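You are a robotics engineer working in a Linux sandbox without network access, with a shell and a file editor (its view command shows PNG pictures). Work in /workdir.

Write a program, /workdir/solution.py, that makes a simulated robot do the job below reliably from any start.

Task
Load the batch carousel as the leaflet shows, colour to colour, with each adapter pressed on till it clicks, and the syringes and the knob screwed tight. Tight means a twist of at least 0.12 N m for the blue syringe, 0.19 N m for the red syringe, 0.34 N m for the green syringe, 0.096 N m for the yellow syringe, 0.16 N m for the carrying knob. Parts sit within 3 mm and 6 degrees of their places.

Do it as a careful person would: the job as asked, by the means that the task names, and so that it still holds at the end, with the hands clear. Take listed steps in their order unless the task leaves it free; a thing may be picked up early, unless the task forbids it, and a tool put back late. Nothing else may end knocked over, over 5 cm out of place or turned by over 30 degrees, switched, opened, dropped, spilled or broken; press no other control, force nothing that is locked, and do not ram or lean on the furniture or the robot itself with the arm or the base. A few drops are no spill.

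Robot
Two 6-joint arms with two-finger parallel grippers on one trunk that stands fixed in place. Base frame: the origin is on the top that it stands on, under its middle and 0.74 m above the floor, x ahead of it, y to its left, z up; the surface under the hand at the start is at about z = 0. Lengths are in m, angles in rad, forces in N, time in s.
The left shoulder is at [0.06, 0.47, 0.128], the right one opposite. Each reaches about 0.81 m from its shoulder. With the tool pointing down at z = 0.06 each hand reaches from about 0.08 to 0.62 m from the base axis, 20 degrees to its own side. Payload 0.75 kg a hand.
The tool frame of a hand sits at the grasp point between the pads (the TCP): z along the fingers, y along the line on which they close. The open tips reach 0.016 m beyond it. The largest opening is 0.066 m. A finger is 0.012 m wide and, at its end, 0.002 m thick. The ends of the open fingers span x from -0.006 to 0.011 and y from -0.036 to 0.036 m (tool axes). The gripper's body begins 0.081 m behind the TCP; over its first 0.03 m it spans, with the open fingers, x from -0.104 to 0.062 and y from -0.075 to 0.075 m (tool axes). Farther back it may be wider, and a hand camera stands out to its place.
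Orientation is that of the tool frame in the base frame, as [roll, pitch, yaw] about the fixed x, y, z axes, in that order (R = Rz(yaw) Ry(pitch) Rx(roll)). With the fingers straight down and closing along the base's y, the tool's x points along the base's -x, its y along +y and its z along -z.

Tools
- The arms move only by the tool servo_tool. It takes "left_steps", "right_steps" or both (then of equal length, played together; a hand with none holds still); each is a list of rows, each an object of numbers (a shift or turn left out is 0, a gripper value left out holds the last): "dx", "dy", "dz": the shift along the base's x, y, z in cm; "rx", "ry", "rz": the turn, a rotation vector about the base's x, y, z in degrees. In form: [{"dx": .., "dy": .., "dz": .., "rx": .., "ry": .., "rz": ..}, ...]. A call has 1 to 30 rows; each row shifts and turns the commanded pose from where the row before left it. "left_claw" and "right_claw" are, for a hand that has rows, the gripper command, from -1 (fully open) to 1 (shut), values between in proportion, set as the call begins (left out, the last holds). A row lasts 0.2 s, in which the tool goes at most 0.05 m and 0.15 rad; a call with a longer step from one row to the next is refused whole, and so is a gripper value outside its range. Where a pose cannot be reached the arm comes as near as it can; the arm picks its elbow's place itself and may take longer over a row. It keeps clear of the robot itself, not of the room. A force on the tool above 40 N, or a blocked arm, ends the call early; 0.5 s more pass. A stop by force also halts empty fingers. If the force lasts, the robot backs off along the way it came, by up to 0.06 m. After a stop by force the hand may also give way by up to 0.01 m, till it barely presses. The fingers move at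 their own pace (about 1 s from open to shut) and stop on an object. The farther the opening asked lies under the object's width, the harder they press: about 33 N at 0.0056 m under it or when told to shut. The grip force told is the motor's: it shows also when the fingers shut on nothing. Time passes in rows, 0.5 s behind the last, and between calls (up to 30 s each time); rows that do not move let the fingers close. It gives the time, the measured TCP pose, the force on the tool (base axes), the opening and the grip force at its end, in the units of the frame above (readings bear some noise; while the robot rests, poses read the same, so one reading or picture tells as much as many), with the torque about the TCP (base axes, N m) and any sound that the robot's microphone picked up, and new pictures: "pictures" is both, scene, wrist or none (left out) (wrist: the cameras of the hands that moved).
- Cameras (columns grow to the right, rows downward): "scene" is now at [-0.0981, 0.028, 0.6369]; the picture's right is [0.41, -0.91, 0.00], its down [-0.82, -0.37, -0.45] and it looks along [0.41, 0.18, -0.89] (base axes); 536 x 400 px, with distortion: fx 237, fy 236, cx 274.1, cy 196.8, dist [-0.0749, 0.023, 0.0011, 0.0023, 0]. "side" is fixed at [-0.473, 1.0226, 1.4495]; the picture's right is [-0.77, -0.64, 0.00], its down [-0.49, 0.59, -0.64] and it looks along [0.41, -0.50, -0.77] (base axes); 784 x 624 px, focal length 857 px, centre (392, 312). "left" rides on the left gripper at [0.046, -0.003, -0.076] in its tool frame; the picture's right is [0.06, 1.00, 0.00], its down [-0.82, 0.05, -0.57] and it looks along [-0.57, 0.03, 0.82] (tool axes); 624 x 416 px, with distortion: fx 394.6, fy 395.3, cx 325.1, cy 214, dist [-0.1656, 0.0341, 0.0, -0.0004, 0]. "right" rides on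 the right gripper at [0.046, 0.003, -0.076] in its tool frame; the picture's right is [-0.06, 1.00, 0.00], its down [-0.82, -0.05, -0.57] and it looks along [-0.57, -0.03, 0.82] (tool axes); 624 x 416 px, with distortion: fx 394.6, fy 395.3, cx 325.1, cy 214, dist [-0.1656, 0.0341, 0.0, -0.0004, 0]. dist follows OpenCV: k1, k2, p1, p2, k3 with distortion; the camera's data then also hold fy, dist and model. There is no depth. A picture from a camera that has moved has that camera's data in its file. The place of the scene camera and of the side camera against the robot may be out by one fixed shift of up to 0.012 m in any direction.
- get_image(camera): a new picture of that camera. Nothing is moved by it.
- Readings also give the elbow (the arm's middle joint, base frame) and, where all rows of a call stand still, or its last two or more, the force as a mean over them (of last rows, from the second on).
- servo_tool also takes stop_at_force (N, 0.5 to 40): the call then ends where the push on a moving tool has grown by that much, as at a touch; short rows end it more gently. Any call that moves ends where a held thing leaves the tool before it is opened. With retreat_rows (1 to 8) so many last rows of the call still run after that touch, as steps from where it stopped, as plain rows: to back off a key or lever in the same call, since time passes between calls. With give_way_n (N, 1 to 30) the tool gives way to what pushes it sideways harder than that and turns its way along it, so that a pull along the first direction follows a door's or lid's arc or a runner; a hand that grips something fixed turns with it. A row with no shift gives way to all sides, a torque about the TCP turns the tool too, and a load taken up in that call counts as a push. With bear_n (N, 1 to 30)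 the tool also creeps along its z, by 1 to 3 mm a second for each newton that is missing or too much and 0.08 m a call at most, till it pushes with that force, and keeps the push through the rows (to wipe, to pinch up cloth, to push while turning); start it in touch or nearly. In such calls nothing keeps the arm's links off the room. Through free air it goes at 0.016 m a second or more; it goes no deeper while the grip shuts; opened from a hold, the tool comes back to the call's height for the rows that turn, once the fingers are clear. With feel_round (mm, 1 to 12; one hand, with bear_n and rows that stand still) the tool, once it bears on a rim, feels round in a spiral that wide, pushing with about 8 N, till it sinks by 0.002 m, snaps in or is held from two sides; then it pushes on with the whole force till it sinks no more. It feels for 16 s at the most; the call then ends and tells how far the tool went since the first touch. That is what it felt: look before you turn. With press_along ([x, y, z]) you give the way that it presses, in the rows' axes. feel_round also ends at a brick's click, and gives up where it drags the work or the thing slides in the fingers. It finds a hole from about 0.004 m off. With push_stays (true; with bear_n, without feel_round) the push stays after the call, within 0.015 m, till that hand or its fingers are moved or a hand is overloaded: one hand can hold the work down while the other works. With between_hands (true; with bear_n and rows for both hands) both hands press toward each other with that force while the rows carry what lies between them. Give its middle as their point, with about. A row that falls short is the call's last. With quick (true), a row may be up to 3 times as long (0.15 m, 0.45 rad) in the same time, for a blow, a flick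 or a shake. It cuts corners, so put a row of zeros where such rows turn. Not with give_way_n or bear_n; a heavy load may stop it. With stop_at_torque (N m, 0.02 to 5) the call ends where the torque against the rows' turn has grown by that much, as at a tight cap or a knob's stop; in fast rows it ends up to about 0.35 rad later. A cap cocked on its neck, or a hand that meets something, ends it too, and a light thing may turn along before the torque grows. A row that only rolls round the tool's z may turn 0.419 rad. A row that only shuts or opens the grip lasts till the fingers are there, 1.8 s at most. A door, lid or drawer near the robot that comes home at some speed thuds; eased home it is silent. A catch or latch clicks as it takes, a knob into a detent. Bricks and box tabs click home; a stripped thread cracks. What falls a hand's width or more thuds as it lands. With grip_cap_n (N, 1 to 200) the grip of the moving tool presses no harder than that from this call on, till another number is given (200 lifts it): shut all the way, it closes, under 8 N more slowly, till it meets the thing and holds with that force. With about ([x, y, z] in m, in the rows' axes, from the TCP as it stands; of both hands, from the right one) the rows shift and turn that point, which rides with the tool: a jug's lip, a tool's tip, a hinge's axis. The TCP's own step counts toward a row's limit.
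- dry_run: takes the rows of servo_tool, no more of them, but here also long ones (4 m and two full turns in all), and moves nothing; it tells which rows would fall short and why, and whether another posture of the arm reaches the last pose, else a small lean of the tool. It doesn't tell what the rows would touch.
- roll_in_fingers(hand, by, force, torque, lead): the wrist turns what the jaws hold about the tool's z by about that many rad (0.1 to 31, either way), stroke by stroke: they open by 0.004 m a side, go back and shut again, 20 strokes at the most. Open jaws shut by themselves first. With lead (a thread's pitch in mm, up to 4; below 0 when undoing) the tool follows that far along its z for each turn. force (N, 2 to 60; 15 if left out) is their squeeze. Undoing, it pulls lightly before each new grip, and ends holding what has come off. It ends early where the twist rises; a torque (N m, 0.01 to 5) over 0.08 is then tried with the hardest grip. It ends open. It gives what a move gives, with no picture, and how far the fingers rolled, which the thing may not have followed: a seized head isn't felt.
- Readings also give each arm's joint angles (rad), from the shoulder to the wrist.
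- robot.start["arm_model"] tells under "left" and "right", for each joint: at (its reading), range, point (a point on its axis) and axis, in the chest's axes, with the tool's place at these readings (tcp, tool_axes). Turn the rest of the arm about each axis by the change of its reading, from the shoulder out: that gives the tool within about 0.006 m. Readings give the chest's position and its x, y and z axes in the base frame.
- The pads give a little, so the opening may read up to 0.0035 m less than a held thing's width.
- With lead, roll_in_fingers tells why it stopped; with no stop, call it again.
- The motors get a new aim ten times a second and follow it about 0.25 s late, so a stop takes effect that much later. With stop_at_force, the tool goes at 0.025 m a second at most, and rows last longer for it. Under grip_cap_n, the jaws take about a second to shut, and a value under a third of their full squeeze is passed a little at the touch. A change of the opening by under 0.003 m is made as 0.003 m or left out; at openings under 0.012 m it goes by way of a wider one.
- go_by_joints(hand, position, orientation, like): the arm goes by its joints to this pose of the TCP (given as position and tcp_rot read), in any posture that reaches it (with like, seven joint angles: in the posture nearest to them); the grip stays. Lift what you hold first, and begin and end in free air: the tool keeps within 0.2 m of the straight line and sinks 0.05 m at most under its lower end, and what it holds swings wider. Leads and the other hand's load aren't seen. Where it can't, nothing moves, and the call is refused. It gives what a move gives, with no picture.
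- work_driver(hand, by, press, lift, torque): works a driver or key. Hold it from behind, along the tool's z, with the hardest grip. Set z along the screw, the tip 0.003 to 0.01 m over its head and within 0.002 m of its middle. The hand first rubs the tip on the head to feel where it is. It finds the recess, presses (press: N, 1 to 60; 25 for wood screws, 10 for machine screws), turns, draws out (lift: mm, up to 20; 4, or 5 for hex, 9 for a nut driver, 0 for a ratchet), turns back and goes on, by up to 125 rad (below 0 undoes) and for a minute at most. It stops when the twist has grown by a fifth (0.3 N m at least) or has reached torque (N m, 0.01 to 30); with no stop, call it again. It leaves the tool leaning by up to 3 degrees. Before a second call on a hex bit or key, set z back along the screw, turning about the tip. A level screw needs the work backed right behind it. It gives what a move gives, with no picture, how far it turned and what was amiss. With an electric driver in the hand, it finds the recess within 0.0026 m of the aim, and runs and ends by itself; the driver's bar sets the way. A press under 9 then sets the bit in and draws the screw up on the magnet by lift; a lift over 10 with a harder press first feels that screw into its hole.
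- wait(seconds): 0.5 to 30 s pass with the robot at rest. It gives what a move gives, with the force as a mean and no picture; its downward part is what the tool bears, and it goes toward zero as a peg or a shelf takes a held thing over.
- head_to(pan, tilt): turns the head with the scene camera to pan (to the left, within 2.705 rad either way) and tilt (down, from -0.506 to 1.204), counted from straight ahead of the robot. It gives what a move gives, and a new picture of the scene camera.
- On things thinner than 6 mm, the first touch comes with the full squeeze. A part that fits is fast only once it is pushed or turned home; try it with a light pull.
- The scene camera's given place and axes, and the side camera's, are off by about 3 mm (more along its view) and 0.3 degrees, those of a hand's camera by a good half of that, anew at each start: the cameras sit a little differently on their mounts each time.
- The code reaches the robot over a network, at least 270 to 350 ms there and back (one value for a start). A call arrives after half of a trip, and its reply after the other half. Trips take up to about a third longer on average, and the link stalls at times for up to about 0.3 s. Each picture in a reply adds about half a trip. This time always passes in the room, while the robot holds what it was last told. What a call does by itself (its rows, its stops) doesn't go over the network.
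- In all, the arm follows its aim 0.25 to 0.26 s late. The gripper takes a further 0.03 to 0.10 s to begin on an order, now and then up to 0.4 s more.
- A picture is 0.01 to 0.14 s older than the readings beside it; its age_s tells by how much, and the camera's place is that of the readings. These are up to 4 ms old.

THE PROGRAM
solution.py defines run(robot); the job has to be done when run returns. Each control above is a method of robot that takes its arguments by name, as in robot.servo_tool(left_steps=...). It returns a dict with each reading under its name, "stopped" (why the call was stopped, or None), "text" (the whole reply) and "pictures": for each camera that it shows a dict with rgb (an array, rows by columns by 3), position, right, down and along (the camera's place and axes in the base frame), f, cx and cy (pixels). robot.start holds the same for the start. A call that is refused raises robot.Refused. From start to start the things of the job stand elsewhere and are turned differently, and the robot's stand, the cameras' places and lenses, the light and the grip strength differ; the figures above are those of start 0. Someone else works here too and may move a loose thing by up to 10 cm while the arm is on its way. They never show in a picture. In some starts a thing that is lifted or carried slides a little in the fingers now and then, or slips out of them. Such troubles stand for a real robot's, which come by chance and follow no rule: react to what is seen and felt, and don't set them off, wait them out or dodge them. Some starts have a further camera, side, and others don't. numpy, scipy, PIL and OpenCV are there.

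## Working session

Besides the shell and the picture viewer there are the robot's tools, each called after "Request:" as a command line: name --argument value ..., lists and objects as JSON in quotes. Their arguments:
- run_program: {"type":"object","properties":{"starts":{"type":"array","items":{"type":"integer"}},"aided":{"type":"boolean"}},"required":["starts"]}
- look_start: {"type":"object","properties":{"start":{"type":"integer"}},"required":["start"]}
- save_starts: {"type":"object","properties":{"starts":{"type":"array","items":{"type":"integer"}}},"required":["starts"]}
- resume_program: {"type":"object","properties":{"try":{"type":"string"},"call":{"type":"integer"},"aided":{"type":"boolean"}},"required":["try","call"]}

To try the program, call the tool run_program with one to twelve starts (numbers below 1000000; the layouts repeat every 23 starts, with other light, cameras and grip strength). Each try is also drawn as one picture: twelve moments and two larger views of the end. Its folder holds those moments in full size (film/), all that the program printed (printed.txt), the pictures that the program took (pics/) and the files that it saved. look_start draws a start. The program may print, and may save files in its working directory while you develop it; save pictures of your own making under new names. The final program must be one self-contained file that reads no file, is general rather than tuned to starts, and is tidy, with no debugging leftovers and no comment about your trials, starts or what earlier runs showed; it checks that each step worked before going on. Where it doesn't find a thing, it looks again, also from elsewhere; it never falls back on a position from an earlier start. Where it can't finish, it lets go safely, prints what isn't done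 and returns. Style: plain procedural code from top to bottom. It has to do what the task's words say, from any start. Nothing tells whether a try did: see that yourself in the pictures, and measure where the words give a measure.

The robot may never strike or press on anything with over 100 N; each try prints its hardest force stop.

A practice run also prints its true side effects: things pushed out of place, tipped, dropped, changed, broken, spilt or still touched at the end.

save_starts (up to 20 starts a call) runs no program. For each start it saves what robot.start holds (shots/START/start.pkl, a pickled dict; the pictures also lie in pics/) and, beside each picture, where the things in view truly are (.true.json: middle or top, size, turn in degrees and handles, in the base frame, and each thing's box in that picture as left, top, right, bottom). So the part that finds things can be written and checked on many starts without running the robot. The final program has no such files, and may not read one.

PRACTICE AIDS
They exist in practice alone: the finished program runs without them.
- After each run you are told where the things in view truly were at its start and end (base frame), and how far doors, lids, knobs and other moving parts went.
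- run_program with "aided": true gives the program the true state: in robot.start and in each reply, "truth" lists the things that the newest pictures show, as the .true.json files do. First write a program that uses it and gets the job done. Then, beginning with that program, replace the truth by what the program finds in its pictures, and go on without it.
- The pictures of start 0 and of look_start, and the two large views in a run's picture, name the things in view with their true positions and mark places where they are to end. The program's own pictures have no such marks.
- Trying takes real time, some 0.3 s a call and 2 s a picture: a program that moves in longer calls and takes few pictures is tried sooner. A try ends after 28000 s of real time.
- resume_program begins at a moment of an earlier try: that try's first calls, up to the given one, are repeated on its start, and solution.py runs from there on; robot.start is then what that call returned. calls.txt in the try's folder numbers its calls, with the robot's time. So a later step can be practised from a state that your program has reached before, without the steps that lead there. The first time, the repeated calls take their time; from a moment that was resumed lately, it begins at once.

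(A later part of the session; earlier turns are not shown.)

```bash
cd /workdir; cat src/p8*
```

```text
# ---------------------------------------------------------------- picking up and setting down

# Where parts are gripped: the place along the axis and the thickness there. The best side grip comes first.
TOP_GRIP = {"knob": (0.056, 0.03), "cup": (0.016, 0.042), "vial": (0.03, 0.03), "adapter": (0.008, 0.0285),
            "syringe": (0.076, 0.019), "stack": (0.076, 0.019)}
BARREL_GRIPS = [(along, 0.017) for along in (0.028, 0.04, 0.02, 0.058)]
SIDE_GRIPS = {"knob": [(0.009, 0.0206), (0.033, 0.018), (0.057, 0.03)], "syringe": BARREL_GRIPS, "stack": BARREL_GRIPS}
STAND_OFF = 0.065
STEEPEST = np.radians(52)


def grip_at(along, tilt, spin, depth=0.01):
    """A tool pose in a part's frame that closes across the axis, `depth` beyond the TCP; tilt 0 is from the top."""
    R = pointing(spin, tilt)
    return frame(R, UP * along - depth * R[:, 2])


def slant(T):
    """The angle between a tool's fingers and the way down."""
    return np.pi - lean_of(T)


def closes_on(hand, thickness):
    """Shuts the fingers; tells whether they hold something of that thickness."""
    set_fingers(hand, 0)
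    return -0.005 < width(hand) - thickness < 0.002


def take(hand, part, pose):
    part.update(hand=hand, grip=inv(pose) @ tool(hand), width=width(hand), seated=False)


def let_go(hand, back=STAND_OFF):
    """Opens the fingers a little and draws them back."""
    set_fingers(hand, min(width(hand) + 0.014, OPENING))
    go_straight(hand, backed(tool(hand), back))


def plan_pick(part):
    """The hand, the grip, the part's thickness there and the opening with which a loose part is best taken."""
    kind, pose, room = part["kind"], part["pose"], surroundings(part)
    slender = kind in SIDE_GRIPS
    floor = max(apply(pose, skin_of(kind))[:, 2].min(), 0) if abs(pose[2, 2]) < 0.9 else 0
    options = []
    for tilt, spin in product(angles(15), angles(15)):
        lean = slant(pose @ frame(pointing(spin, tilt)))
        if lean > STEEPEST or (slender and abs(np.sin(tilt)) < 0.7):
            continue
        cost = 0.6 * lean + (abs(abs(tilt) - np.pi / 2) if slender else abs(tilt))
        for (rank, (along, thickness)), depth, spare, hand in product(
                enumerate(SIDE_GRIPS.get(kind, [TOP_GRIP[kind]])), (0.01, 0.013), (0.014, 0.007), SHOULDER):
            extra = 0.15 * rank + 80 * (depth - 0.01) + 30 * (0.014 - spare) + 1.0 * ((hand == "left") == slender)
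            extra += 1.0 * (slender and along > 0.05)
            options.append((cost + extra, hand, grip_at(along, tilt, spin, depth), thickness, thickness + spare))

    def surcharge(hand, grip, _, opening):
        T = pose @ grip
        poses = [T, backed(T, 0.012), backed(T, 0.03), backed(T, STAND_OFF), raised(T, 0.025), raised(T, 0.05)]
        return hardship(hand, poses, hand_shape(opening), room, floor, 0.008, NOWHERE)

    plan = cheapest(options, surcharge, 6)
    if plan is None:
        raise Trouble(f"no way to grip the {part['name']}")
    return plan


def pick_up(part):
    """Finds a loose part, looks at it from near, takes it and lifts it."""
    for _ in range(5):
        if part["pose"] is None:
            search(part)
        hand, grip, thickness, opening = plan_pick(part)
        step_aside(other(hand))
        travel_to(hand, backed(part["pose"] @ grip, STAND_OFF))
        set_fingers(hand, OPENING)
        tag("over " + part["name"])  #DBG
        view = snap(hand)
        if not still_there(view, part):
            lose(part)
            scan(view, [part], True)
            continue
        chosen, grip, thickness, opening = plan_pick(part)
        T = part["pose"] @ grip
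        if chosen == hand and off_by(hand, backed(T, STAND_OFF)) < 0.035:
            break
    else:
        raise Trouble(f"the {part['name']} could not be approached")
    print("   pick", hand, "cost", round(state["dbg"], 2), "slant", np.degrees(slant(T)).round(), "open", round(opening * 1000), state["robot"].n)  #DBG
    set_fingers(hand, opening)
    go_straight(hand, backed(T, 0.05))
    go_straight(hand, backed(T, 0.022), within=0.0015)
    tag("near " + part["name"])  #DBG
    if not still_there(snap(hand), part, 9):
        lose(part)
        raise Trouble(f"the {part['name']} has moved")
    go_straight(hand, part["pose"] @ grip, speed=0.05, within=0.0015)
    if not closes_on(hand, thickness):
        print("   width", width(hand))  #DBG
        lose(part)
        raise Trouble(f"the {part['name']} was not gripped")
    take(hand, part, part["pose"])
    go_straight(hand, raised(tool(hand), 0.05))


def look_at_load(part):
    """Measures how a part really sits in the fingers; gives the picture."""
    hand, bodies = part["hand"], bodies_of(part["kind"], part["colour"])
    tag("held " + part["name"])  #DBG
    view = snap(hand)
    pivot = tool(hand) @ frame(None, UP * 0.008)
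    kept = fit_pose(view, bodies, pose_of(part), pivot, [0.002] * 3 + [0.008, 0.008, 0.004], reaches=(6, 4, 2))
    slid = fit_pose(view, bodies, pose_of(part), pivot, [0.004, 0.002, 0.004, 0.01, 0.08, 0.01], reaches=(24, 14, 8, 5, 3, 2))
    pose, quality, count = slid if slid[1] > kept[1] + 0.08 else kept
    print("   held", show(six(inv(pivot) @ pose @ inv(pose_of(part)) @ pivot)).round(1), round(kept[1], 2), round(slid[1], 2), count, "width", width(hand), state["reading"][hand + "_grasp_force"])  #DBG
    if quality > 0.45 and count > 30:
        take(hand, part, pose)
    return view


def plan_set_down(part):
    """The pose in which a held part is best put on the table, where the hand that takes it next reaches it well."""
    hand, kind, room = part["hand"], part["kind"], surroundings()
    for lean, height in RESTS[kind]:
        rest = resting_pose(kind, UP * height, 0, np.radians(lean))
        rest = min((spun(rest, spin) for spin in angles(5)), key=lambda pose: slant(pose @ part["grip"]))
        if slant(rest @ part["grip"]) < STEEPEST + 0.1:
            break
    taker = "right" if kind in SIDE_GRIPS else "left"
    rest = moved(rest, -(rest @ part["grip"])[:3, 3] * [1, 1, 0])
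    options = []
    for spot in np.mgrid[0.1:0.37:0.03, -0.1:0.4:0.03, 0:1].reshape(3, -1).T:
        cost = 12 * max(length((spot - SHOULDER[taker])[:2]) - 0.48, 0) + length(spot - tool(hand)[:3, 3])
        if room.query(spot + UP * 0.015)[0] > 0.035:
            options += [(cost, frame(rot_z(yaw), spot) @ rest) for yaw in angles(30)]
    shape = hand_shape(width(hand) + 0.014, part)

    def surcharge(pose):
        T = pose @ part["grip"]
        return hardship(hand, [T, raised(T, 0.04), backed(T, STAND_OFF)], shape, room, -0.02, 0.03, NOWHERE)

    plan = cheapest(options, surcharge, 5)
    if plan is None:
        raise Trouble(f"no room to put the {part['name']} down")
    return plan[0]


def set_down(part):
    hand, pose = part["hand"], plan_set_down(part)
    print("   set down", (pose[:3, 3] * 1000).round(), np.degrees(lean_of(pose)).round(), round(state["dbg"], 2))  #DBG
    step_aside(other(hand))
    travel_to(hand, raised(pose @ part["grip"], 0.04))
    go_straight(hand, raised(pose @ part["grip"], 0.008), within=0.0015)
    go_straight(hand, raised(pose @ part["grip"], -0.001), speed=0.03)
    part.update(hand=None, pose=pose)
    let_go(hand)


# ---------------------------------------------------------------- both hands on one part

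def plan_meeting(part, grips, opening):
    """A pose in the air for a held part, and one of the grips, with which the other hand reaches it well; or None."""
    holder, taker, room = part["hand"], other(part["hand"]), surroundings()
    random, options = np.random.default_rng(2), []
    for _ in range(4000):
        yaw, lean, spin = random.uniform([0.6, 0.2, -np.pi], [2.6, 1.2, np.pi])
        pose = frame(rot_z(yaw) @ rot_y(lean) @ rot_z(spin), random.uniform([0.2, -0.12, 0.13], [0.36, 0.08, 0.24]))
        grip = grips[random.integers(len(grips))]
        q = {holder: joints_for(holder, pose @ part["grip"]), taker: joints_for(taker, pose @ grip)}
        if in_range(q["left"]) and in_range(q["right"]):
            options.append((strain([q["left"]]) + strain([q["right"]]) + 0.08 * (q["left"][5] + np.pi), pose, grip))

    def surcharge(pose, grip):
        held, T = pose @ part["grip"], pose @ grip
        holding = arm_spheres(holder, joints_for(holder, held), hand_shape(width(holder) + 0.014))
        poses = [T, backed(T, 0.03), backed(T, STAND_OFF)]
        return (hardship(holder, [held, backed(held, STAND_OFF)], hand_shape(width(holder), part), room, 0.03, 0.035, NOWHERE)
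                + hardship(taker, poses, hand_shape(opening), room, 0.03, 0.035, NOWHERE)
                + 3 * max(1 - clearance(taker, [joints_for(taker, T)], hand_shape(opening), room, 0, holding)[0] / 0.006, 0))

    return cheapest(options, surcharge, 3.5)


def meet(part, grips, opening):
    """Brings the other hand's open fingers around a held part; gives the part's pose as that hand sees it, or None."""
    holder, taker, plan = part["hand"], other(part["hand"]), plan_meeting(part, grips, opening)
    if plan is None:
        return None
    pose, grip = plan
    print("   meet", (pose[:3, 3] * 1000).round(), np.degrees([heading(pose[:3, 2]), lean_of(pose)]).round(), round(state["dbg"], 2), state["robot"].n)  #DBG
    step_aside(taker)
    set_fingers(taker, OPENING)
    travel_to(holder, pose @ part["grip"])
    go_straight(holder, pose @ part["grip"])
    look_at_load(part)
    pose = pose_of(part)
    travel_to(taker, backed(pose @ grip, STAND_OFF))
    for back in (0.03, 0):
        tag("meet " + part["name"])  #DBG
        before = pose  #DBG
        pose, quality, count = fit_pose(snap(taker), bodies_of(part["kind"], part["colour"]), pose, pose @ grip,
                                        [0.005] * 3 + [0.02] * 3, reaches=(20, 12, 8, 5, 3, 2))
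        print("   air", show(six(inv(before @ grip) @ pose @ grip)).round(1), round(quality, 2), count)  #DBG
        if quality < 0.35 or count < 30:
            raise Trouble(f"the {taker} hand does not see the {part['name']} in the {holder} hand")
        if not back:
            set_fingers(taker, opening)
        go_straight(taker, backed(pose @ grip, back), speed=0.06, within=0.001)
    return pose


def flange_width(turn):
    """The opening that is read on a syringe's flange, turned so far from its flats."""
    across, along = np.abs(np.cos(turn)), np.abs(np.sin(turn))
    return np.maximum(0.019 * across + 0.012 * along, 0.008 * across + 0.03 * along) - 0.003


def closes_on_flats():
    """Shuts the left fingers on a syringe's flange, turning by feel till they lie on its flats."""
    start, felt, turn = joints("left")[5], [], 0.0
    for _ in range(5):
        if closes_on("left", TOP_GRIP["syringe"][1] - 0.002) or width("left") < 0.01:
            break
        print("   flange", np.degrees(turn).round(), width("left"))  #DBG
        felt.append((turn, width("left")))
        turn = min((a for a in angles(4) / 2 if abs(start + a) < JOINT_HIGH[5]),
                   key=lambda a: sum((flange_width(tried - a) - read) ** 2 for tried, read in felt))
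        set_fingers("left", 0.042)
        turn_wrist(start + turn)
    return 0.012 < width("left") < 0.019


def turn_wrist(angle, pace=0.14, **options):
    """Rolls the left hand to an angle of its last joint, so many rad a row; tells whether a stop on torque ended it."""
    start = aimed("left")
    path = np.linspace(start, np.r_[start[:5], angle], int(abs(angle - start[5]) / pace) + 2)
    return play("left", path[1:], **options)


def hand_over(part):
    """Passes a slender part to the other hand: the left takes it from the top, the right from the side."""
    giver, taker, kind = part["hand"], other(part["hand"]), part["kind"]
    along, thickness = TOP_GRIP[kind] if taker == "left" else SIDE_GRIPS[kind][0]
    tilts = [0] if taker == "left" else [-np.pi / 2, np.pi / 2]
    on_flange = taker == "left" and kind != "knob"
    spins = [-np.pi / 2, np.pi / 2] if on_flange else angles(15)
    pose = meet(part, [grip_at(along, tilt, spin) for tilt in tilts for spin in spins], 0.042)
    if pose is None:
        return False
    if not (closes_on_flats() if on_flange else closes_on(taker, thickness)):
        raise Trouble(f"the {taker} hand did not get hold of the {part['name']}")
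    if on_flange:
        pose = spun(pose, heading(pose[:3, :3].T @ tool("left")[:3, 1]))
    take(taker, part, pose)
    let_go(giver)
    step_aside(giver)
    return True
```

```bash
cd /workdir; cat src/p9*
```

```text
# ---------------------------------------------------------------- the job

TIGHT = {"blue": 0.12, "red": 0.19, "green": 0.34, "yellow": 0.096, None: 0.16}
WRIST_END, WRIST_FRICTION = 2.9, 0.055


def seating_pose(part, wrist):
    """The tool pose that has a held part in place, with the last joint at about that angle."""
    T = seat_of(part) @ part["grip"]
    for _ in range(3):
        turn = rot_z(wrap(joints_for("left", T)[5] - wrist))
        T = seat_of(part) @ frame(turn) @ inv(seat_of(part)) @ T
    return T


def sits_straight(part):
    """Whether a part lies along the tool's z, so that rolling the wrist turns it on the spot."""
    pose = inv(part["grip"])
    return slant(pose) < 0.07 and length(apply(pose, [[0, 0, 0], UP * TOP_GRIP[part["kind"]][0]])[:, :2]).max() < 0.004


def plan_seat(part):
    """The angle of the last joint with which the left hand best puts its load in place, or None."""
    kind, room = part["kind"], surroundings()
    if kind in SIDE_GRIPS and not sits_straight(part):
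        return None
    if kind in ("knob", "syringe"):
        return -WRIST_END
    if slant(inv(part["grip"])) > np.radians(35):
        return None
    shape = hand_shape(width("left") + 0.014)

    def surcharge(wrist):
        T = seating_pose(part, wrist)
        poses = [T, raised(T, ENTRY[kind] + 0.03), backed(T, STAND_OFF)]
        outward = unit(seat_of(part)[:2, 3] - state["carousel"][:2, 3])
        return hardship("left", poses, shape, room, 0, 0.012, NOWHERE) + 0.1 * (1 - T[:2, 0] @ outward)

    plan = cheapest([(0, wrist) for wrist in np.arange(-2.6, 2.7, 0.2)], surcharge, 1.5)
    return plan and plan[0]


def fetch(part):
    """Gets a part into the left hand so that it can be put in place."""
    for _ in range(7):
        if not part["hand"]:
            pick_up(part)
        look_at_load(part)
        if part["hand"] == "left" and plan_seat(part) is not None:
            return
        from_top = slant(inv(part["grip"])) < 0.6
        if not (part["kind"] in SIDE_GRIPS and from_top == (part["hand"] == "left") and hand_over(part)):
            set_down(part)
    raise Trouble(f"the {part['name']} could not be gripped as needed")


def bodies_at(part, pose):
    return placed(pose, bodies_of(part["kind"], part["colour"]))


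def follow_carousel(view, reach=16):
    """Fits the carousel and what is on it anew to a picture; tells whether it was found about where it stood."""
    carousel = state["carousel"]
    seated = [body for part in state["parts"] if part["seated"] for body in bodies_at(part, inv(carousel) @ seat_of(part))]
    held = [body for part in state["parts"] if part["hand"] for body in bodies_at(part, pose_of(part))]
    pose, quality, count = fit_pose(view, CAROUSEL + seated, carousel, carousel, [0.003, 0.003, 0, 0, 0, 0.05], held,
                                    (reach, 10, 6, 3, 2))
    print("   carousel", show(six(inv(carousel) @ pose))[[0, 1, 5]].round(1), round(quality, 2), count)  #DBG
    if quality > 0.55 and count > 150:
        state["carousel"] = pose
    return quality > 0.5


def height_over_seat(part):
    return (inv(seat_of(part)) @ pose_of(part))[2, 3]


def lower_into_place(part, height):
    """Carries a part over its place and lowers it till its foot is asked to be at that height over its seat."""
    wrist, entry = plan_seat(part), ENTRY[part["kind"]]
    if wrist is None:
        raise Trouble(f"the {part['name']} cannot be put in place as it is held")
    step_aside("right")
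    travel_to("left", raised(seating_pose(part, wrist), entry + 0.03))
    follow_carousel(look_at_load(part))
    if plan_seat(part) is None:
        raise Trouble(f"the {part['name']} has slid in the fingers")
    T = seating_pose(part, wrist)
    go_straight("left", raised(T, entry + 0.008), within=0.0008)
    if entry > 0.01:
        go_straight("left", raised(T, entry - 0.006), speed=0.03)
        if height_over_seat(part) > entry - 0.002:
            raise Trouble(f"the {part['name']} stands on the rim")
    go_straight("left", raised(T, height), speed=0.03)
    print("   lowered", (inv(seat_of(part)) @ pose_of(part))[:3, 3].round(4) * 1000, state["reading"]["left_contact_force"], state["heard"], state["robot"].n)  #DBG


def sits_right(view, part):
    """Whether a picture shows a part in its place."""
    seat = seat_of(part)
    pose, quality, count = fit_pose(view, bodies_of(part["kind"], part["colour"]), seat, seat,
                                    [0.002, 0.002, 0.002, 0.02, 0.02, 0], known_bodies(part), (10, 6, 3, 2))
    miss = six(inv(seat) @ pose)
    print("   seated", part["name"], show(miss).round(1), round(quality, 2), count)  #DBG
    return quality > 0.5 and count > 25 and length(miss[:2]) < 0.0035 and abs(miss[2]) < 0.003 and lean_of(small(miss)) < 0.1


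def leave_in_place(part):
    """Lets go of a part on the carousel and looks whether it sits right."""
    part.update(hand=None, seated=True)
    let_go("left")
    set_fingers("left", OPENING)
    tag("seated " + part["name"])  #DBG
    if not (sits_right(snap("left"), part)
            or any(sits_right(view, part) for view in look_at(middle_of(part["kind"], seat_of(part)), 2))):
        lose(part)
        raise Trouble(f"the {part['name']} does not sit right")
    part["done"] = True


def twist():
    """The torque with which the left wrist's motor screws, as a mean of some readings."""
    torques = [ask("wait", seconds=0.5)["left_ft_torque"] for _ in range(2)]
    return -np.mean(torques, axis=0) @ told_pose("left")[:3, 2]


def take_new_stroke(part):
    """Lets go of a part that is held fast, turns the wrist back by most of a turn and grips again."""
    set_fingers("left", 0.042)
    turn_wrist(-WRIST_END if part["kind"] == "knob" else joints("left")[5] - np.pi)
    set_fingers("left", 0)
    if abs(width("left") - part["width"]) > 0.005:
        raise Trouble(f"the {part['name']} was not gripped again")


def screw_tight(part, strokes):
    """Screws a part on till it bottoms, and then in small steps till the twist is reached."""
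    for _ in range(strokes):
        if turn_wrist(WRIST_END, 0.07, stop_at_torque=0.08):
            break
        take_new_stroke(part)
    else:
        raise Trouble(f"the {part['name']} does not get tight")
    print("   bottomed", _, np.degrees(joints("left")[5]).round(), state["robot"].n)  #DBG
    if joints("left")[5] > WRIST_END - 0.8:
        take_new_stroke(part)
    needed, twists = TIGHT[part["colour"]] + WRIST_FRICTION, [0.0]
    while twists[-1] < needed + 0.075 and len(twists) < 28:
        turn_wrist(aimed("left")[5] + 0.028, 0.015)
        twists.append(twist())
    print("   twists", np.round(twists, 2).tolist(), width("left"), width("right"), state["heard"], state["robot"].n)  #DBG
    turn_wrist(joints("left")[5] - 0.01)
    if max(twists) < needed + 0.02:
        raise Trouble(f"the {part['name']} slips before it is tight")
    part["tight"] = True


def load_knob(part):
    if part["seated"]:
        T = seat_of(part) @ grip_at(TOP_GRIP["knob"][0], 0, 0)
        T = spun(T, -WRIST_END - joints_for("left", T)[5])
        set_fingers("left", OPENING)
        travel_to("left", raised(T, STAND_OFF))
        go_straight("left", raised(T, 0.003), within=0.001)
        if not closes_on("left", TOP_GRIP["knob"][1]):
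            lose(part)
            raise Trouble("the knob is not on its stud")
        take("left", part, raised(seat_of(part), 0.003))
        go_straight("left", raised(T, -0.002), speed=0.03)
    else:
        fetch(part)
        lower_into_place(part, 0.0005)
    part.update(hand=None, seated=True)
    screw_tight(part, 9)
    let_go("left")
    set_fingers("left", OPENING)
    for view in look_at(middle_of("knob", seat_of(part)), 3):
        if follow_carousel(view, 30) and sits_right(view, part):
            part["done"] = True
            return
    raise Trouble("the knob does not sit right")


def load_cup_or_vial(part):
    fetch(part)
    lower_into_place(part, -0.002)
    if height_over_seat(part) > 0.003:
        raise Trouble(f"the {part['name']} did not go in")
    leave_in_place(part)


def load_adapter(part):
    fetch(part)
    state["heard"] = ""
    lower_into_place(part, -0.002)
    for _ in range(4):
        if state["heard"]:
            break
        go_straight("left", raised(tool("left"), -0.003), speed=0.03)
        print("   press", round(height_over_seat(part) * 1000, 1), state["reading"]["left_contact_force"], state["heard"])  #DBG
    if not state["heard"]:
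        raise Trouble(f"the {part['name']} did not click")
    leave_in_place(part)


def start_thread(part):
    """Screws a syringe nearly home on its adapter and lifts it; the adapter and the vial have to come along."""
    lower_into_place(part, -0.001)
    if height_over_seat(part) > 0.0055:
        raise Trouble(f"the {part['name']} did not go over its adapter's stud")
    turn_wrist(WRIST_END, 0.1)
    print("   threaded", (inv(seat_of(part)) @ pose_of(part))[:3, 3].round(4) * 1000, state["reading"]["left_contact_force"], state["robot"].n)  #DBG
    below = [p for p in state["parts"] if p["colour"] == part["colour"] and p["kind"] in ("vial", "adapter")]
    state["parts"] = [p for p in state["parts"] if not any(p is gone for gone in below)]
    part["kind"] = "stack"
    T = seating_pose(part, joints("left")[5])
    go_straight("left", raised(T, 0.004), speed=0.03, within=0.001)
    go_straight("left", raised(T, ENTRY["stack"] + 0.025), speed=0.04)
    tag("lifted " + part["name"])  #DBG
    view, bodies = snap("left"), bodies_of("stack", part["colour"])
    along, behind = (fit_pose(view, bodies[1:], pose, pose, [0.001] * 3 + [0.01] * 3,
                              placed(pose_of(part), bodies[:1]) + known_bodies(part), (6, 4, 2))[1]
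                     for pose in (pose_of(part), seat_of(part)))
    print("   lifted", round(along, 2), round(behind, 2))  #DBG
    if behind > along:
        part["kind"] = "syringe"
        state["parts"] += below
        raise Trouble(f"the {part['name']}'s thread did not catch")


def load_syringe(part):
    """A vial would turn in its cup, so the right hand holds the adapter in the air while the left tightens."""
    fetch(part)
    if part["kind"] == "syringe":
        start_thread(part)
    if not part["tight"]:
        skirt = SEAT["adapter"] - SEAT["syringe"] + 0.007
        grips = [grip_at(skirt, np.pi / 2, spin, 0) for spin in angles(15)]
        if meet(part, grips, 0.05) is None or not closes_on("right", TOP_GRIP["adapter"][1]):
            raise Trouble(f"the right hand did not get hold of the {part['colour']} adapter")
        screw_tight(part, 4)
        let_go("right")
        step_aside("right")
        fetch(part)
    lower_into_place(part, -0.002)
    if height_over_seat(part) > 0.003:
        raise Trouble(f"the {part['colour']} vial did not go back into its cup")
    leave_in_place(part)


def recover():
    """After a failed step: notes what has been dropped, and brings both hands into free air."""
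    ask("wait", seconds=1.0)
    for hand in sorted(SHOULDER, key=lambda hand: load_of(hand) is not None):
        part = load_of(hand)
        if part and width(hand) < part["width"] - 0.006:
            lose(part)
            part = None
        shape = hand_shape(width(hand), part)
        try:
            if clearance(hand, [joints(hand)], shape, surroundings(), 0.01)[0] > 0.02:
                continue
            if part:
                go_straight(hand, raised(tool(hand), 0.035), speed=0.05)
            else:
                let_go(hand, 0.05)
        except Trouble as trouble:
            print(trouble)


STEPS = (("knob", load_knob), ("cup", load_cup_or_vial), ("vial", load_cup_or_vial), ("adapter", load_adapter),
         ("syringe", load_syringe))


def do_step(step, load):
    """Loads all parts of one step of the leaflet, the far places first; one that fails gets more tries later."""
    def ready(part):
        earlier = [name for name, _ in STEPS[1:[name for name, _ in STEPS].index(step)]]
        return all(p["done"] for p in state["parts"] if p["colour"] == part["colour"] and p["kind"] in earlier)

    queue = [part for part in state["parts"] if part["name"].endswith(step) and not part["done"] and ready(part)]
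    queue.sort(key=lambda part: -length(seat_of(part)[:3, 3] - SHOULDER["left"]))
    while queue:
        part = queue.pop(0)
        print(part["name"], state["robot"].n, round(state["reading"]["time"]))  #DBG
        keep()  #DBG
        try:
            load(part)
        except Trouble as trouble:
            print(trouble)
            state["troubles"].append(f'{state["robot"].n} {trouble}')  #DBG
            recover()
            part["failures"] += 1
            if part["failures"] < 7:
                queue.insert(0 if part["hand"] or part["kind"] == "stack" else len(queue), part)
            elif part["hand"]:
                set_down(part)


def get_ready(robot):
    """Calibrates both hands on the carousel and finds the parts."""
    note_readings(robot.start)
    for hand in SHOULDER:
        T = told_pose(hand)
        state["aim"][hand] = frame(swing(T[:3, 2], -UP) @ T[:3, :3], T[:3, 3])
        state["mount"][hand] = inv(T) @ make_view(robot.start["pictures"][hand])["pose"]
    for hand in ("right", "left"):
        follow(hand, joint_line(joints(hand), aside(hand)))
    tag("scene")  #DBG
    state["carousel"] = find_carousel(make_view(ask("get_image", camera="scene")["pictures"]["scene"]))
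    if state["carousel"] is None:
        raise Trouble("the carousel is nowhere to be seen")
    for hand in SHOULDER:
        if not calibrate(hand):
            raise Trouble(f"the {hand} hand does not see the carousel")
    survey()
    print("missing", [p["name"] for p in state["parts"] if p["pose"] is None], "sockets", len(state["sockets"]))  #DBG


def run(robot):
    state.update(robot=robot, heard="", aim={}, mount={}, errors={hand: np.zeros(15) for hand in SHOULDER}, sockets=[],
                 upright=np.zeros((0, 3)),
                 parts=[new_part("knob")] + [new_part(step, colour) for step, _ in STEPS[1:] for colour in COLOURS])
    try:
        get_ready(robot)
        for step, load in STEPS:
            do_step(step, load)
        step_aside("left")
    except Trouble as trouble:
        print(trouble)
    left_over = [part["name"] for part in state["parts"] if not part["done"]]
    print("Not done: " + ", ".join(left_over) if left_over else "The carousel is loaded.")
```

```bash
cd /workdir; cat runs/025_start0/dbg.txt | cut -c1-170 | head -150
```

```text
calibrated left 7 0.73
calibrated right 4 0.24
missing [] sockets 4
knob 67 158
   see knob [ 5.8 -3.  -2. ] 12.5 84.0 0.92 225
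   see knob [-1.4  0.2 -0.4] 12.0 85.0 0.85 222
   pick right cost 0.26 slant 5.0 open 32 71
   see knob [-0.2  0.2  2.3] 14.3 84.0 0.85 326
   held [ 0.4 -1.1 -0.6 -0.   0.3 -0.3] 0.77 0.72 216 width 0.0163 32.9
   meet [319. -26. 131.] [74. 67.] 0.26 85
   held [ 0.1 -0.  -0.  -0.   0.2 -0.2] 0.59 0.61 215 width 0.0163 33.4
   detour left 3 0.19 [99. 38.]
   air [ 0.9  1.5  0.6  0.5 -0.5 -0. ] 0.74 112
   air [ 0.4  1.1 -1.2  0.4 -0.1  0. ] 0.65 153
   held [-0.1  0.8  0.5 -2.3  1.   0. ] 0.7 0.96 130 width 0.0281 32.8
   detour left 3 0.11 [238.  28.]
   held [-0.2 -0.2  0.2 -0.1  0.1 -0. ] 0.87 0.87 134 width 0.0281 32.7
   carousel [-0.3  0.2  0. ] 0.9 341
   lowered [ 0.4 -1.8  4.8] [-7.4, 10.0, 6.4]  114
   bottomed 6 5.0 158
   twists [0.0, 0.06, 0.2, 0.26, 0.26, 0.27, 0.3] 0.0281 0.0302  176
   carousel [-1.8  5.4 -4.6] 0.95 624
   seated knob [ 0.1 -0.1 -2.6  0.   0.  -0. ] 1.0 52
green cup 182 526
   detour left 3 1.07 [136.  20.]
   see green cup [-0.4 -0.3 -0.3] 12.7 0.0 0.98 121
   pick left cost 0.04 slant 0.0 open 56 185
   see green cup [-0.1  0.2  0. ] 12.7 0.0 0.97 187
   held [-0.4  2.1 -0.1  0.1 -0.1 -0. ] 0.99 0.99 143 width 0.0404 33.1
no clear way for the left arm
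green cup 198 567
   held [-0.   0.  -0.   0.1 -0.   0. ] 0.99 0.99 143 width 0.0403 33.3
no clear way for the left arm
green cup 200 578
   held [-0.   0.  -0.   0.1 -0.   0. ] 1.0 0.99 143 width 0.0403 32.6
no clear way for the left arm
green cup 202 589
   held [-0. -0.  0.  0. -0.  0.] 1.0 0.99 142 width 0.0403 32.6
no clear way for the left arm
green cup 204 600
   held [-0.  0. -0.  0. -0.  0.] 1.0 0.99 142 width 0.0403 32.8
no clear way for the left arm
green cup 206 611
   held [-0.  0. -0.  0. -0. -0.] 1.0 1.0 144 width 0.0403 32.6
no clear way for the left arm
green cup 208 622
   held [-0. -0.  0.  0. -0.  0.] 0.99 1.0 142 width 0.0403 32.8
no clear way for the left arm
   set down [161. 107.   0.] 0.0 0.42
   detour left 5 2.27 [33. 48.]
yellow cup 219 659
   see yellow cup [-0.3 -1.1 -0.3] 12.7 0.0 0.98 109
   pick left cost 0.25 slant 0.0 open 56 222
   see yellow cup [ 0.2 -0.1 -0.2] 12.5 0.0 0.97 191
   held [ 0.7 -0.1 -0.4  0.1 -0.  -0. ] 0.99 0.98 169 width 0.0408 33.4
   detour left 3 0.15 [40. 27.]
   held [-0.  0. -0.  0.  0. -0.] 0.77 0.77 162 width 0.0408 32.9
   carousel [-0.8 -0.3  0.1] 0.88 610
   lowered [-1.2 -0.4 -0.4] [-1.0, 1.5, 1.5]  242
   seated yellow cup [-0.9  0.  -0.5  0.1  0.1  0. ] 1.0 43
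red cup 246 708
   detour left 3 0.32 [36. 39.]
   see red cup [ 0.4 -0.6 -0.2] 12.8 0.0 0.98 120
   pick left cost 0.11 slant 0.0 open 56 249
   see red cup [-0.3  0.2  0.3] 13.1 0.0 0.99 191
   held [0.2 0.5 0.2 0.2 0.  0. ] 1.0 1.0 148 width 0.0408 32.9
   detour left 4 1.26 [36. 17.]
   held [ 0.  -0.  -0.  -0.  -0.1 -0. ] 0.74 0.73 170 width 0.0408 32.3
   carousel [ 1.1 -0.1 -0.1] 0.94 652
   lowered [ 1.2  0.2 -0.1] [-0.3, 0.7, -0.5]  265
   seated red cup [-0.1 -0.1  0.   0.   0.   0. ] 1.0 21
   seated red cup [ 0.  0.  0. -0.  0.  0.] 0.0 0
   seated red cup [ 0.3 -0.4 -0.   0.   0.  -0. ] 1.0 15
the red cup does not sit right
blue cup 274 768
   see blue cup [ 0.   0.8 -0.5] 12.5 0.0 0.98 129
   pick left cost 0.12 slant 0.0 open 56 276
   see blue cup [ 0.3 -0.1 -0.1] 12.4 0.0 0.99 190
   held [-0.9  0.5 -0.  -0.3 -0.  -0. ] 0.98 0.97 146 width 0.0408 32.8
   held [ 0.   0.   0.   0.  -0.1  0. ] 0.75 0.73 149 width 0.0408 33.2
   carousel [-0.5  0.4 -0.1] 0.82 581
   lowered [ 0.9  0.9 -0.4] [0.0, -2.0, 6.4]  293
   seated blue cup [ 1.3  0.9 -1.3  0.5  0.3  0. ] 1.0 52
red cup 297 807
   found red cup [334. 256.  29.] 180.0 0.89
   detour left 3 0.77 [33. 35.]
   see red cup [-0.  -0.3  0.1] 29.1 180.0 0.98 60
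   pick left cost 4.3 slant 45.0 open 56 304
   see red cup [-0.1  0.3  0.2] 29.3 180.0 0.66 122
   width 0.0557
the red cup was not gripped
red cup 317 854
   detour left 3 0.39 [34. 53.]
   found red cup [333. 257.  31.] 0.0 0.89
   detour left 3 0.11 [31. 32.]
   see red cup [0.3 0.3 0. ] 31.0 0.0 0.0 0
   detour left 3 0.16 [31. 53.]
   found red cup [333. 257.  31.] 0.0 0.89
   detour left 3 0.11 [33. 32.]
   see red cup [0.7 0.3 0. ] 31.0 0.0 0.0 0
   detour left 3 0.16 [32. 53.]
   found red cup [334. 257.  31.] 0.0 0.89
   detour left 3 0.11 [33. 33.]
   see red cup [ 0.1 -0.1  0. ] 31.0 0.0 0.0 0
   detour left 3 0.16 [32. 53.]
   found red cup [333. 257.  31.] 0.0 0.89
   detour left 3 0.1 [31. 32.]
   see red cup [ 0.1 -0.   0. ] 31.0 0.0 0.0 0
   detour left 3 0.16 [31. 53.]
   found red cup [333. 257.  31.] 0.0 0.89
   detour left 3 0.11 [33. 32.]
   see red cup [ 0.3  0.2 -0. ] 31.0 0.0 0.0 0
the red cup could not be approached
red cup 359 988
   detour left 3 0.17 [31. 53.]
   found red cup [334. 257.  31.] 0.0 0.89
   detour left 3 0.11 [34. 33.]
   see red cup [0.2 0.1 0. ] 31.0 0.0 0.0 0
   detour left 3 0.13 [32. 53.]
   found red cup [334. 257.  31.] 0.0 0.89
   detour left 3 0.11 [32. 33.]
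   see red cup [0.2 0.4 0. ] 31.0 0.0 0.0 0
   detour left 3 0.16 [32. 53.]
   found red cup [333. 257.  31.] 0.0 0.89
   see red cup [-0.1  0.4  0. ] 31.0 0.0 0.0 0
   see red cup [2.9 4.4 0.3] 39.2 88.0 0.34 104
   see red cup [0.  0.1 0. ] 31.0 0.0 0.0 0
the red cup could not be approached
red cup 388 1085
   found red cup [333. 257.  31.] 0.0 0.89
   see red cup [ 0.3  0.3 -0. ] 31.0 0.0 0.0 0
   see red cup [ 0.4 -0.9 -2.3] 36.7 88.0 0.38 52
   detour left 3 0.31 [17. 52.]
   found red cup [333. 257.  31.] 0.0 0.88
   detour left 3 0.11 [37. 32.]
   see red cup [ 0.3 -0.1  0. ] 31.0 0.0 0.0 0
   detour left 3 0.16 [31. 53.]
   found red cup [333. 257.  31.] 0.0 0.89
   detour left 3 0.1 [32. 32.]
   see red cup [0.5 0.2 0. ] 31.0 0.0 0.0 0
   detour left 3 0.15 [32. 53.]
   found red cup [334. 256.  29.] 180.0 0.89
   detour left 3 0.77 [33. 35.]
   see red cup [-0.  -0.3  0.1] 29.1 180.0 0.98 60
   pick left cost 4.27 slant 45.0 open 56 420
   see red cup [-0.2  0.4  0.2] 29.3 180.0 0.62 118
   width 0.0558
the red cup was not gripped
red cup 435 1220
   detour left 3 0.39 [32. 53.]
```

```bash
cd /workdir; cat dev/dbg.py dev/lg.py; ls runs/025_start0 | head -50; ls runs/025_start0/film | head -20
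```

```text
import pickle,os,time,json,numpy as np,cv2
np.set_printoptions(precision=2,suppress=True,linewidth=200)
class Spy:
    def __init__(s,robot):
        s.r=robot; s.start=robot.start; s.Refused=robot.Refused; s.n=0; s.f=open('log.pkl','wb'); s.tag=''; s.keep('start',{},robot.start)
    def keep(s,name,k,r):
        r=dict(r)
        if r.get('pictures'): r['pictures']={c:dict(p,rgb=cv2.imencode('.png',p['rgb'],[cv2.IMWRITE_PNG_COMPRESSION,1])[1]) for c,p in r['pictures'].items()}
        pickle.dump((name,s.tag,k,r),s.f); s.f.flush()
    def __getattr__(s,name):
        def f(**k):
            r=getattr(s.r,name)(**k); s.n+=1; s.keep(name,k,r); return r
        return f
def load(path):
    L=[]; f=open(path if path.endswith('.pkl') else path+'/log.pkl','rb')
    while True:
        try: L.append(pickle.load(f))
        except Exception: break
    return L
def pic(r,c):
    p=r['pictures'][c]; return dict(p,rgb=cv2.imdecode(p['rgb'],1)) if p['rgb'].ndim<3 else p
def show(x): return np.r_[x[:3]*1000,np.degrees(x[3:])]
import pickle,sys,cv2,numpy as np
# usage: lg.py log out cols scale cam idx...
sys.path.insert(0,"dev"); from dbg import load,pic
L=load(sys.argv[1]);out=sys.argv[2];cols=int(sys.argv[3]);sc=float(sys.argv[4]);cams=sys.argv[5].split(',')
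idx=[]
for a in sys.argv[6:]:
    if '-' in a: x,y=a.split('-'); idx+=range(int(x),min(int(y)+1,len(L)))
    else: idx.append(int(a))
ims=[]
for i in idx:
    for cam in cams:
        p=L[i][3].get('pictures',{}).get(cam)
        if p is None: continue
        p=pic(L[i][3],cam)
        im=cv2.resize(p['rgb'][:,:,::-1],None,fx=sc,fy=sc,interpolation=cv2.INTER_CUBIC if sc>1 else cv2.INTER_AREA).copy()
        cv2.putText(im,f'{i} {L[i][1]}',(3,14),0,0.5,(0,255,255),1); ims.append(im)
H=max(i.shape[0] for i in ims);W=max(i.shape[1] for i in ims)
ims=[np.pad(i,((0,H-i.shape[0]),(0,W-i.shape[1]),(0,0))) for i in ims]
while len(ims)%cols: ims.append(ims[0]*0)
cv2.imwrite(out,np.vstack([np.hstack(ims[r:r+cols]) for r in range(0,len(ims),cols)]))
calls.txt
dbg.txt
film
film.png
log.pkl
pics
printed.txt
solution.py
state_182.pkl
state_198.pkl
state_200.pkl
state_202.pkl
state_204.pkl
state_206.pkl
state_208.pkl
state_219.pkl
state_246.pkl
state_274.pkl
state_297.pkl
state_317.pkl
state_359.pkl
state_388.pkl
state_435.pkl
state_477.pkl
state_512.pkl
state_539.pkl
state_578.pkl
state_608.pkl
state_637.pkl
state_67.pkl
state_741.pkl
00_0s.png
01_50s.png
02_107s.png
03_177s.png
04_293s.png
05_491s.png
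06_753s.png
07_940s.png
08_1171s.png
09_1448s.png
10_1781s.png
11_2171s.png
```

```bash
cd /workdir; python3 dev/lg.py runs/025_start0/log.pkl v/m.png 3 0.8 left,right 176-182 240-246 262-274; sed -n 150,260p runs/025_start0/dbg.txt | grep -v "red cup\|detour" | cut -c1-200
```

```text
yellow vial 512 1473
   see yellow vial [-0.1  0.   0. ] 20.0 0.0 0.77 104
   pick left cost 0.02 slant 0.0 open 44 515
   see yellow vial [-0.   0.1  0.1] 20.1 0.0 0.69 144
   held [ 0.4  0.  -1.4  0.3 -0.  -0. ] 0.95 0.94 148 width 0.0284 33.0
   held [-0.  -0.1 -0.1  0.1 -0.3 -0. ] 0.74 0.75 163 width 0.0284 32.7
   carousel [-0.5 -0.6  0.4] 0.85 296
   lowered [1.5 0.8 0.9] [-2.1, 0.4, 2.7]  535
   seated yellow vial [1.5 1.  1.1 0.2 0.2 0. ] 0.99 92
blue vial 539 1529
   see blue vial [-8.8 -5.3 -0. ] 20.0 0.0 0.0 75
   found blue vial [314. 425.  20.] 0.0 0.87
   see blue vial [-0.6 -0.7  0.1] 20.1 0.0 0.96 95
   pick left cost 0.06 slant 0.0 open 44 552
   see blue vial [0.2 0.1 0.1] 20.2 0.0 0.81 142
   held [ 0.   0.1 -1.4  0.3 -0.3  0. ] 0.99 0.99 139 width 0.0283 32.4
   held [-0.  -0.  -0.   0.1 -0.1  0. ] 0.74 0.74 141 width 0.0283 33.0
   carousel [ 0.2  0.4 -0.1] 0.84 358
   lowered [0.7 0.5 1.1] [-3.7, 3.9, 5.6]  574
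   seated blue vial [ 0.5  0.2  1.7  0.3 -0.1 -0. ] 0.98 83
yellow adapter 578 1607
   see yellow adapter [0.9 1.5 0.3] 8.3 0.0 1.0 141
   pick left cost 0.14 slant 0.0 open 42 581
   see yellow adapter [-0.3  0.3  0.5] 8.8 0.0 0.99 191
   held [-0.6  1.4 -0.3 -0.1  0.1 -0. ] 0.9 0.91 217 width 0.0276 33.1
   held [-0.   0.   0.1 -0.1  0.   0. ] 0.93 0.93 184 width 0.0276 32.5
   carousel [-0.2 -0.5  0.1] 0.78 396
   lowered [1.8 0.5 5.5] [-2.7, 4.4, 9.7]  603
   press 1.5 [-1.2, 1.0, 7.9] snap
   seated yellow adapter [ 1.6  0.6  2.6  0.8 -1.3 -0. ] 0.96 126
blue adapter 608 1660
   see blue adapter [-0.2  0.   0.3] 8.3 0.0 0.98 147
   pick left cost 0.22 slant 0.0 open 42 610
   see blue adapter [-0.1  0.1  0.6] 8.9 0.0 0.97 201
   held [-0.1  0.8 -0.7 -0.2  0.2  0. ] 0.94 0.94 152 width 0.0275 32.5
   held [ 0.   0.  -0.1 -0.   0.   0. ] 0.94 0.94 161 width 0.0275 32.9
   carousel [ 0.4  0.6 -0.1] 0.83 396
   lowered [0.6 0.4 2.8] [-4.6, 5.5, 4.1] snap 629
   seated blue adapter [ 0.5  0.1  3.4  0.2 -0.6 -0. ] 0.99 117
   seated blue adapter [ 0.8  0.5  0.8 -0.1  0.1  0. ] 1.0 25
   seated blue adapter [ 0.9  0.   2.8  0.  -0.1  0. ] 0.99 78
yellow syringe 637 1714
   see yellow syringe [ 0.7 -0.7  1.7] 10.8 90.0 0.81 276
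   pick right cost 0.8 slant 15.0 open 31 641
   see yellow syringe [0.2 0.  0.3] 11.1 90.0 0.8 337
   held [ 0.1  0.4  0.1 -0.2 -0.3  0.2] 0.68 0.67 304 width 0.0155 33.3
   meet [201.   9. 236.] [131.  45.] 2.98 651
   held [-0.3  0.   0.3  0.1 -0.  -0.1] 0.68 0.68 308 width 0.0155 33.1
   air [ 3.3  0.4 -3.  -0.3 -0.  -0. ] 0.42 165
   air [-1.  -0.1  0.1 -0.4 -0.2  0. ] 0.46 218
   held [ 0.2  1.2  0.5  0.2 -0.3 -0. ] 0.67 0.68 154 width 0.0157 33.2
   held [ 0.1  0.  -0.1 -0.1 -0.1 -0. ] 0.58 0.58 173 width 0.0157 32.7
   carousel [-0.2 -0.2  0.1] 0.71 406
   lowered [ 4.  -0.2  4.9] [-2.0, 0.9, 4.1] snap 683
   threaded [ 0.6 -2.   2.7] [-5.7, 9.7, -0.7] 685
   lifted 0.36 0.21
   meet [204. -29. 183.] [56. 68.] 0.24 691
   held [ 0.1  0.1 -0.8 -0.1  1.2  0. ] 0.81 0.8 254 width 0.0156 32.5
   air [ 4.8  3.9 -2.7 -0.   0.1 -0. ] 0.59 402
   air [ 0.3  0.4 -0.6 -0.  -1.4  0.1] 0.56 471
   bottomed 0 -66.0 712
```

View /workdir/v/m.png

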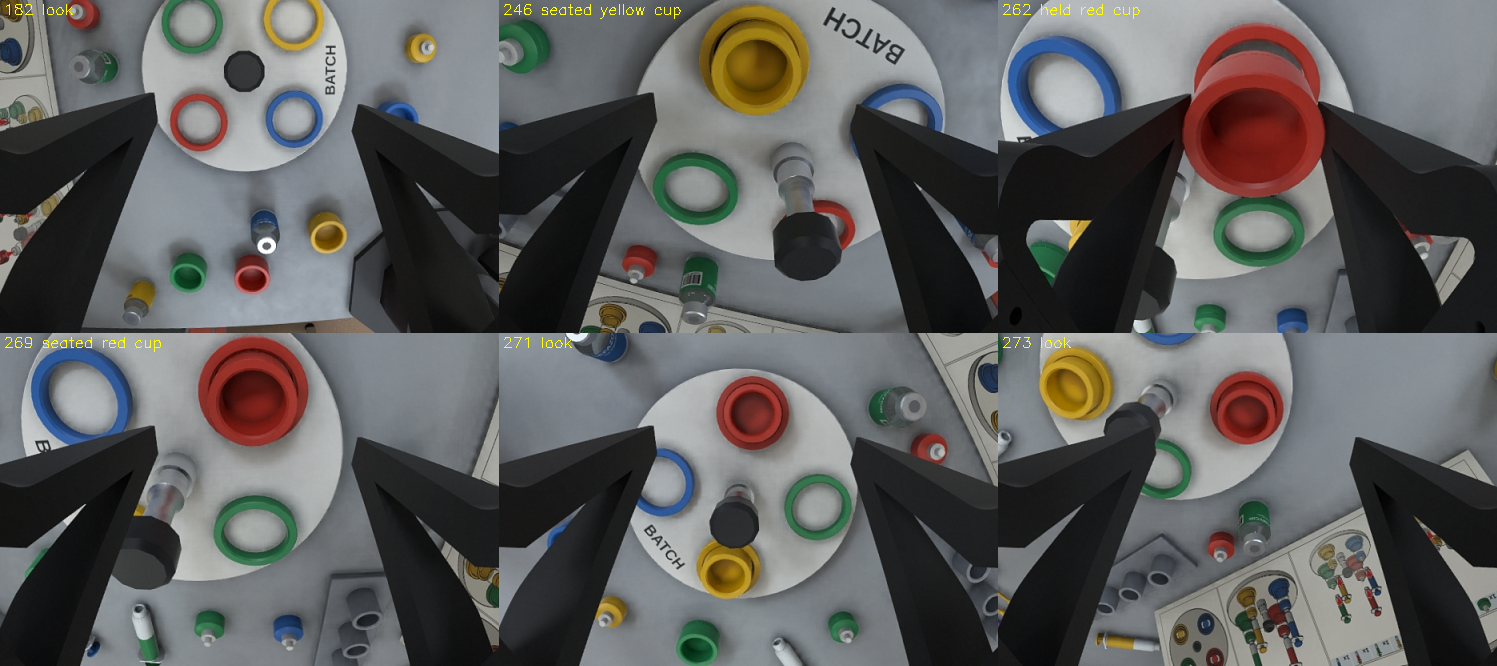

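```bash
cd /workdir; grep -v "detour" runs/025_start14/dbg.txt | cut -c1-180 | awk 'NR<60' ; echo ...; grep -n "" runs/025_start14/dbg.txt | grep -i "red adapter" | head -30 | cut -c1-150
```

```text
calibrated left 7 0.89
calibrated right 4 0.22
missing [] sockets 4
knob 67 168
   see knob [ 0.1  3.8 -0.8] 13.7 85.0 0.75 181
   pick right cost 2.37 slant 36.0 open 25 69
   see knob [-0.2 -0.9  2.2] 15.9 84.0 0.83 286
   held [0.  1.6 0.5 0.2 0.  0.1] 0.68 0.69 215 width 0.0164 32.8
   meet [220. -38. 196.] [67. 64.] 0.26 80
   held [ 0.1 -0.   0.1  0.2  0.1  0.2] 0.75 0.76 224 width 0.0164 33.4
   air [-0.8  1.4  5.9 -0.7 -0.7  0. ] 0.7 112
   air [-0.2 -0.4 -0.7  0.1  0.3 -0. ] 0.68 167
   held [ 1.5 -1.8 -0.5 -0.1  0.4 -0. ] 0.93 0.92 136 width 0.0281 32.8
   held [-0.1  0.  -0.1  0.   0.  -0. ] 0.87 0.87 139 width 0.0281 33.3
   carousel [ 0.3 -0.1 -0.1] 0.89 377
   lowered [-0.6  1.2  5.1] [-3.7, 5.8, 1.9]  113
   bottomed 6 -4.0 157
   twists [0.0, 0.09, 0.27, 0.26, 0.18, 0.22, 0.32] 0.0279 0.0304  175
   carousel [-0.1  0.4 -5.3] 0.96 655
   seated knob [-0.1  0.1 -3.  -0.  -0.  -0. ] 1.0 53
   carousel [ 0.1  0.1 -0. ] 0.95 565
   seated knob [ 0.4  0.6 -3.2 -0.  -0.1 -0. ] 1.0 63
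   carousel [-0.2 -0.1 -0. ] 0.87 572
   seated knob [ 0.6 -0.6 -3.4 -0.  -0.  -0. ] 1.0 64
the knob does not sit right
knob 186 567
   bottomed 0 -164.0 196
   twists [0.0, -0.16, 0.17, 0.38] 0.0285 0.0304  205
   carousel [ 0.1 -0.   0. ] 0.96 697
   seated knob [-0.1  0.2 -3.  -0.1 -0.  -0. ] 1.0 53
   carousel [-0.1  0.1  0. ] 0.95 599
   seated knob [ 0.3  0.6 -3.1  0.1  0.   0. ] 0.97 61
   carousel [-0.  -0.1 -0.1] 0.88 609
   seated knob [ 0.6 -0.4 -3.1  0.  -0.1  0. ] 1.0 62
the knob does not sit right
knob 217 635
   bottomed 0 -163.0 225
   twists [0.0, -0.15, 0.15, 0.35] 0.0283 0.0304  234
   carousel [0.4 0.  0. ] 0.96 703
   seated knob [-0.1  0.2 -3.1 -0.1 -0.  -0. ] 1.0 53
   carousel [-0.1  0.   0. ] 0.94 593
   seated knob [ 0.4  0.5 -2.8  0.1 -0.  -0. ] 1.0 61
green cup 243 691
   see green cup [ 1.1  1.3 -0.4] 12.6 0.0 0.99 126
   pick left cost 0.06 slant 0.0 open 56 246
   see green cup [ 0.  -0.2 -0. ] 12.6 0.0 1.0 199
   held [ 0.1 -0.3 -0.2  0.1 -0.1  0. ] 1.0 1.0 141 width 0.0403 33.3
   held [-0.  -0.1 -0.  -0.  -0.  -0. ] 0.77 0.76 147 width 0.0403 32.4
   carousel [-0.4  0.1 -0.1] 0.9 590
   lowered [ 0.4  1.3 -0.4] [-1.5, 0.1, 3.4]  269
   seated green cup [ 1.1  0.4 -0.4 -0.2 -0.1  0. ] 1.0 39
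yellow cup 273 762
   see yellow cup [ 0.2  1.  -0.1] 12.8 0.0 0.98 126
   pick left cost 0.25 slant 0.0 open 56 276
   see yellow cup [ 0.3 -0.2  0. ] 12.8 0.0 0.97 195
   held [ 0.3 -0.2 -0.1 -0.1  0.  -0. ] 0.98 0.98 142 width 0.0406 32.6
   held [ 0.  -0.1 -0.1 -0.  -0.1 -0. ] 0.82 0.82 169 width 0.0406 32.4
   carousel [0.4 0.1 0.1] 0.82 544
   lowered [-0.3 -0.8 -0. ] [0.7, -2.2, 4.7]  296
...
164:red adapter 545 1316
165:   see red adapter [-0.5  2.8  0.1] 8.1 0.0 0.54 149
166:   found red adapter [ 521. -183.    8.] 0.0 0.88
167:   see red adapter [0.4 0.5 0.1] 8.1 0.0 0.57 141
169:   see red adapter [-0.5  0.7  0.1] 8.2 0.0 0.42 196
170:the red adapter has moved
182:red adapter 586 1406
183:   found red adapter [ 522. -185.    8.] 0.0 0.63
184:   see red adapter [-0.2  2.6  0.1] 8.1 0.0 0.58 146
186:   see red adapter [-0.3  0.2  0.1] 8.2 0.0 0.44 192
187:the red adapter has moved
188:red adapter 599 1437
189:   found red adapter [ 522. -184.    8.] 0.0 0.64
190:   see red adapter [0.2 2.  0.1] 8.1 0.0 0.59 135
192:   see red adapter [-0.6  0.2  0.1] 8.2 0.0 0.42 197
193:the red adapter has moved
194:red adapter 613 1469
195:   found red adapter [ 522. -185.    8.] 0.0 0.63
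196:   see red adapter [0.1 2.6 0.1] 8.1 0.0 0.54 138
197:   found red adapter [ 522. -185.    8.] 0.0 0.62
198:   see red adapter [0.3 2.7 0.1] 8.1 0.0 0.62 136
200:   see red adapter [-0.7  0.2  0.1] 8.2 0.0 0.45 196
201:the red adapter has moved
202:red adapter 631 1513
203:   found red adapter [ 522. -183.    8.] 0.0 0.89
204:   see red adapter [0.4 0.8 0.1] 8.1 0.0 0.57 141
206:   see red adapter [-0.8  0.3  0.1] 8.2 0.0 0.47 199
207:the red adapter has moved
208:red adapter 646 1546
209:   found red adapter [ 522. -185.    8.] 0.0 0.65
```

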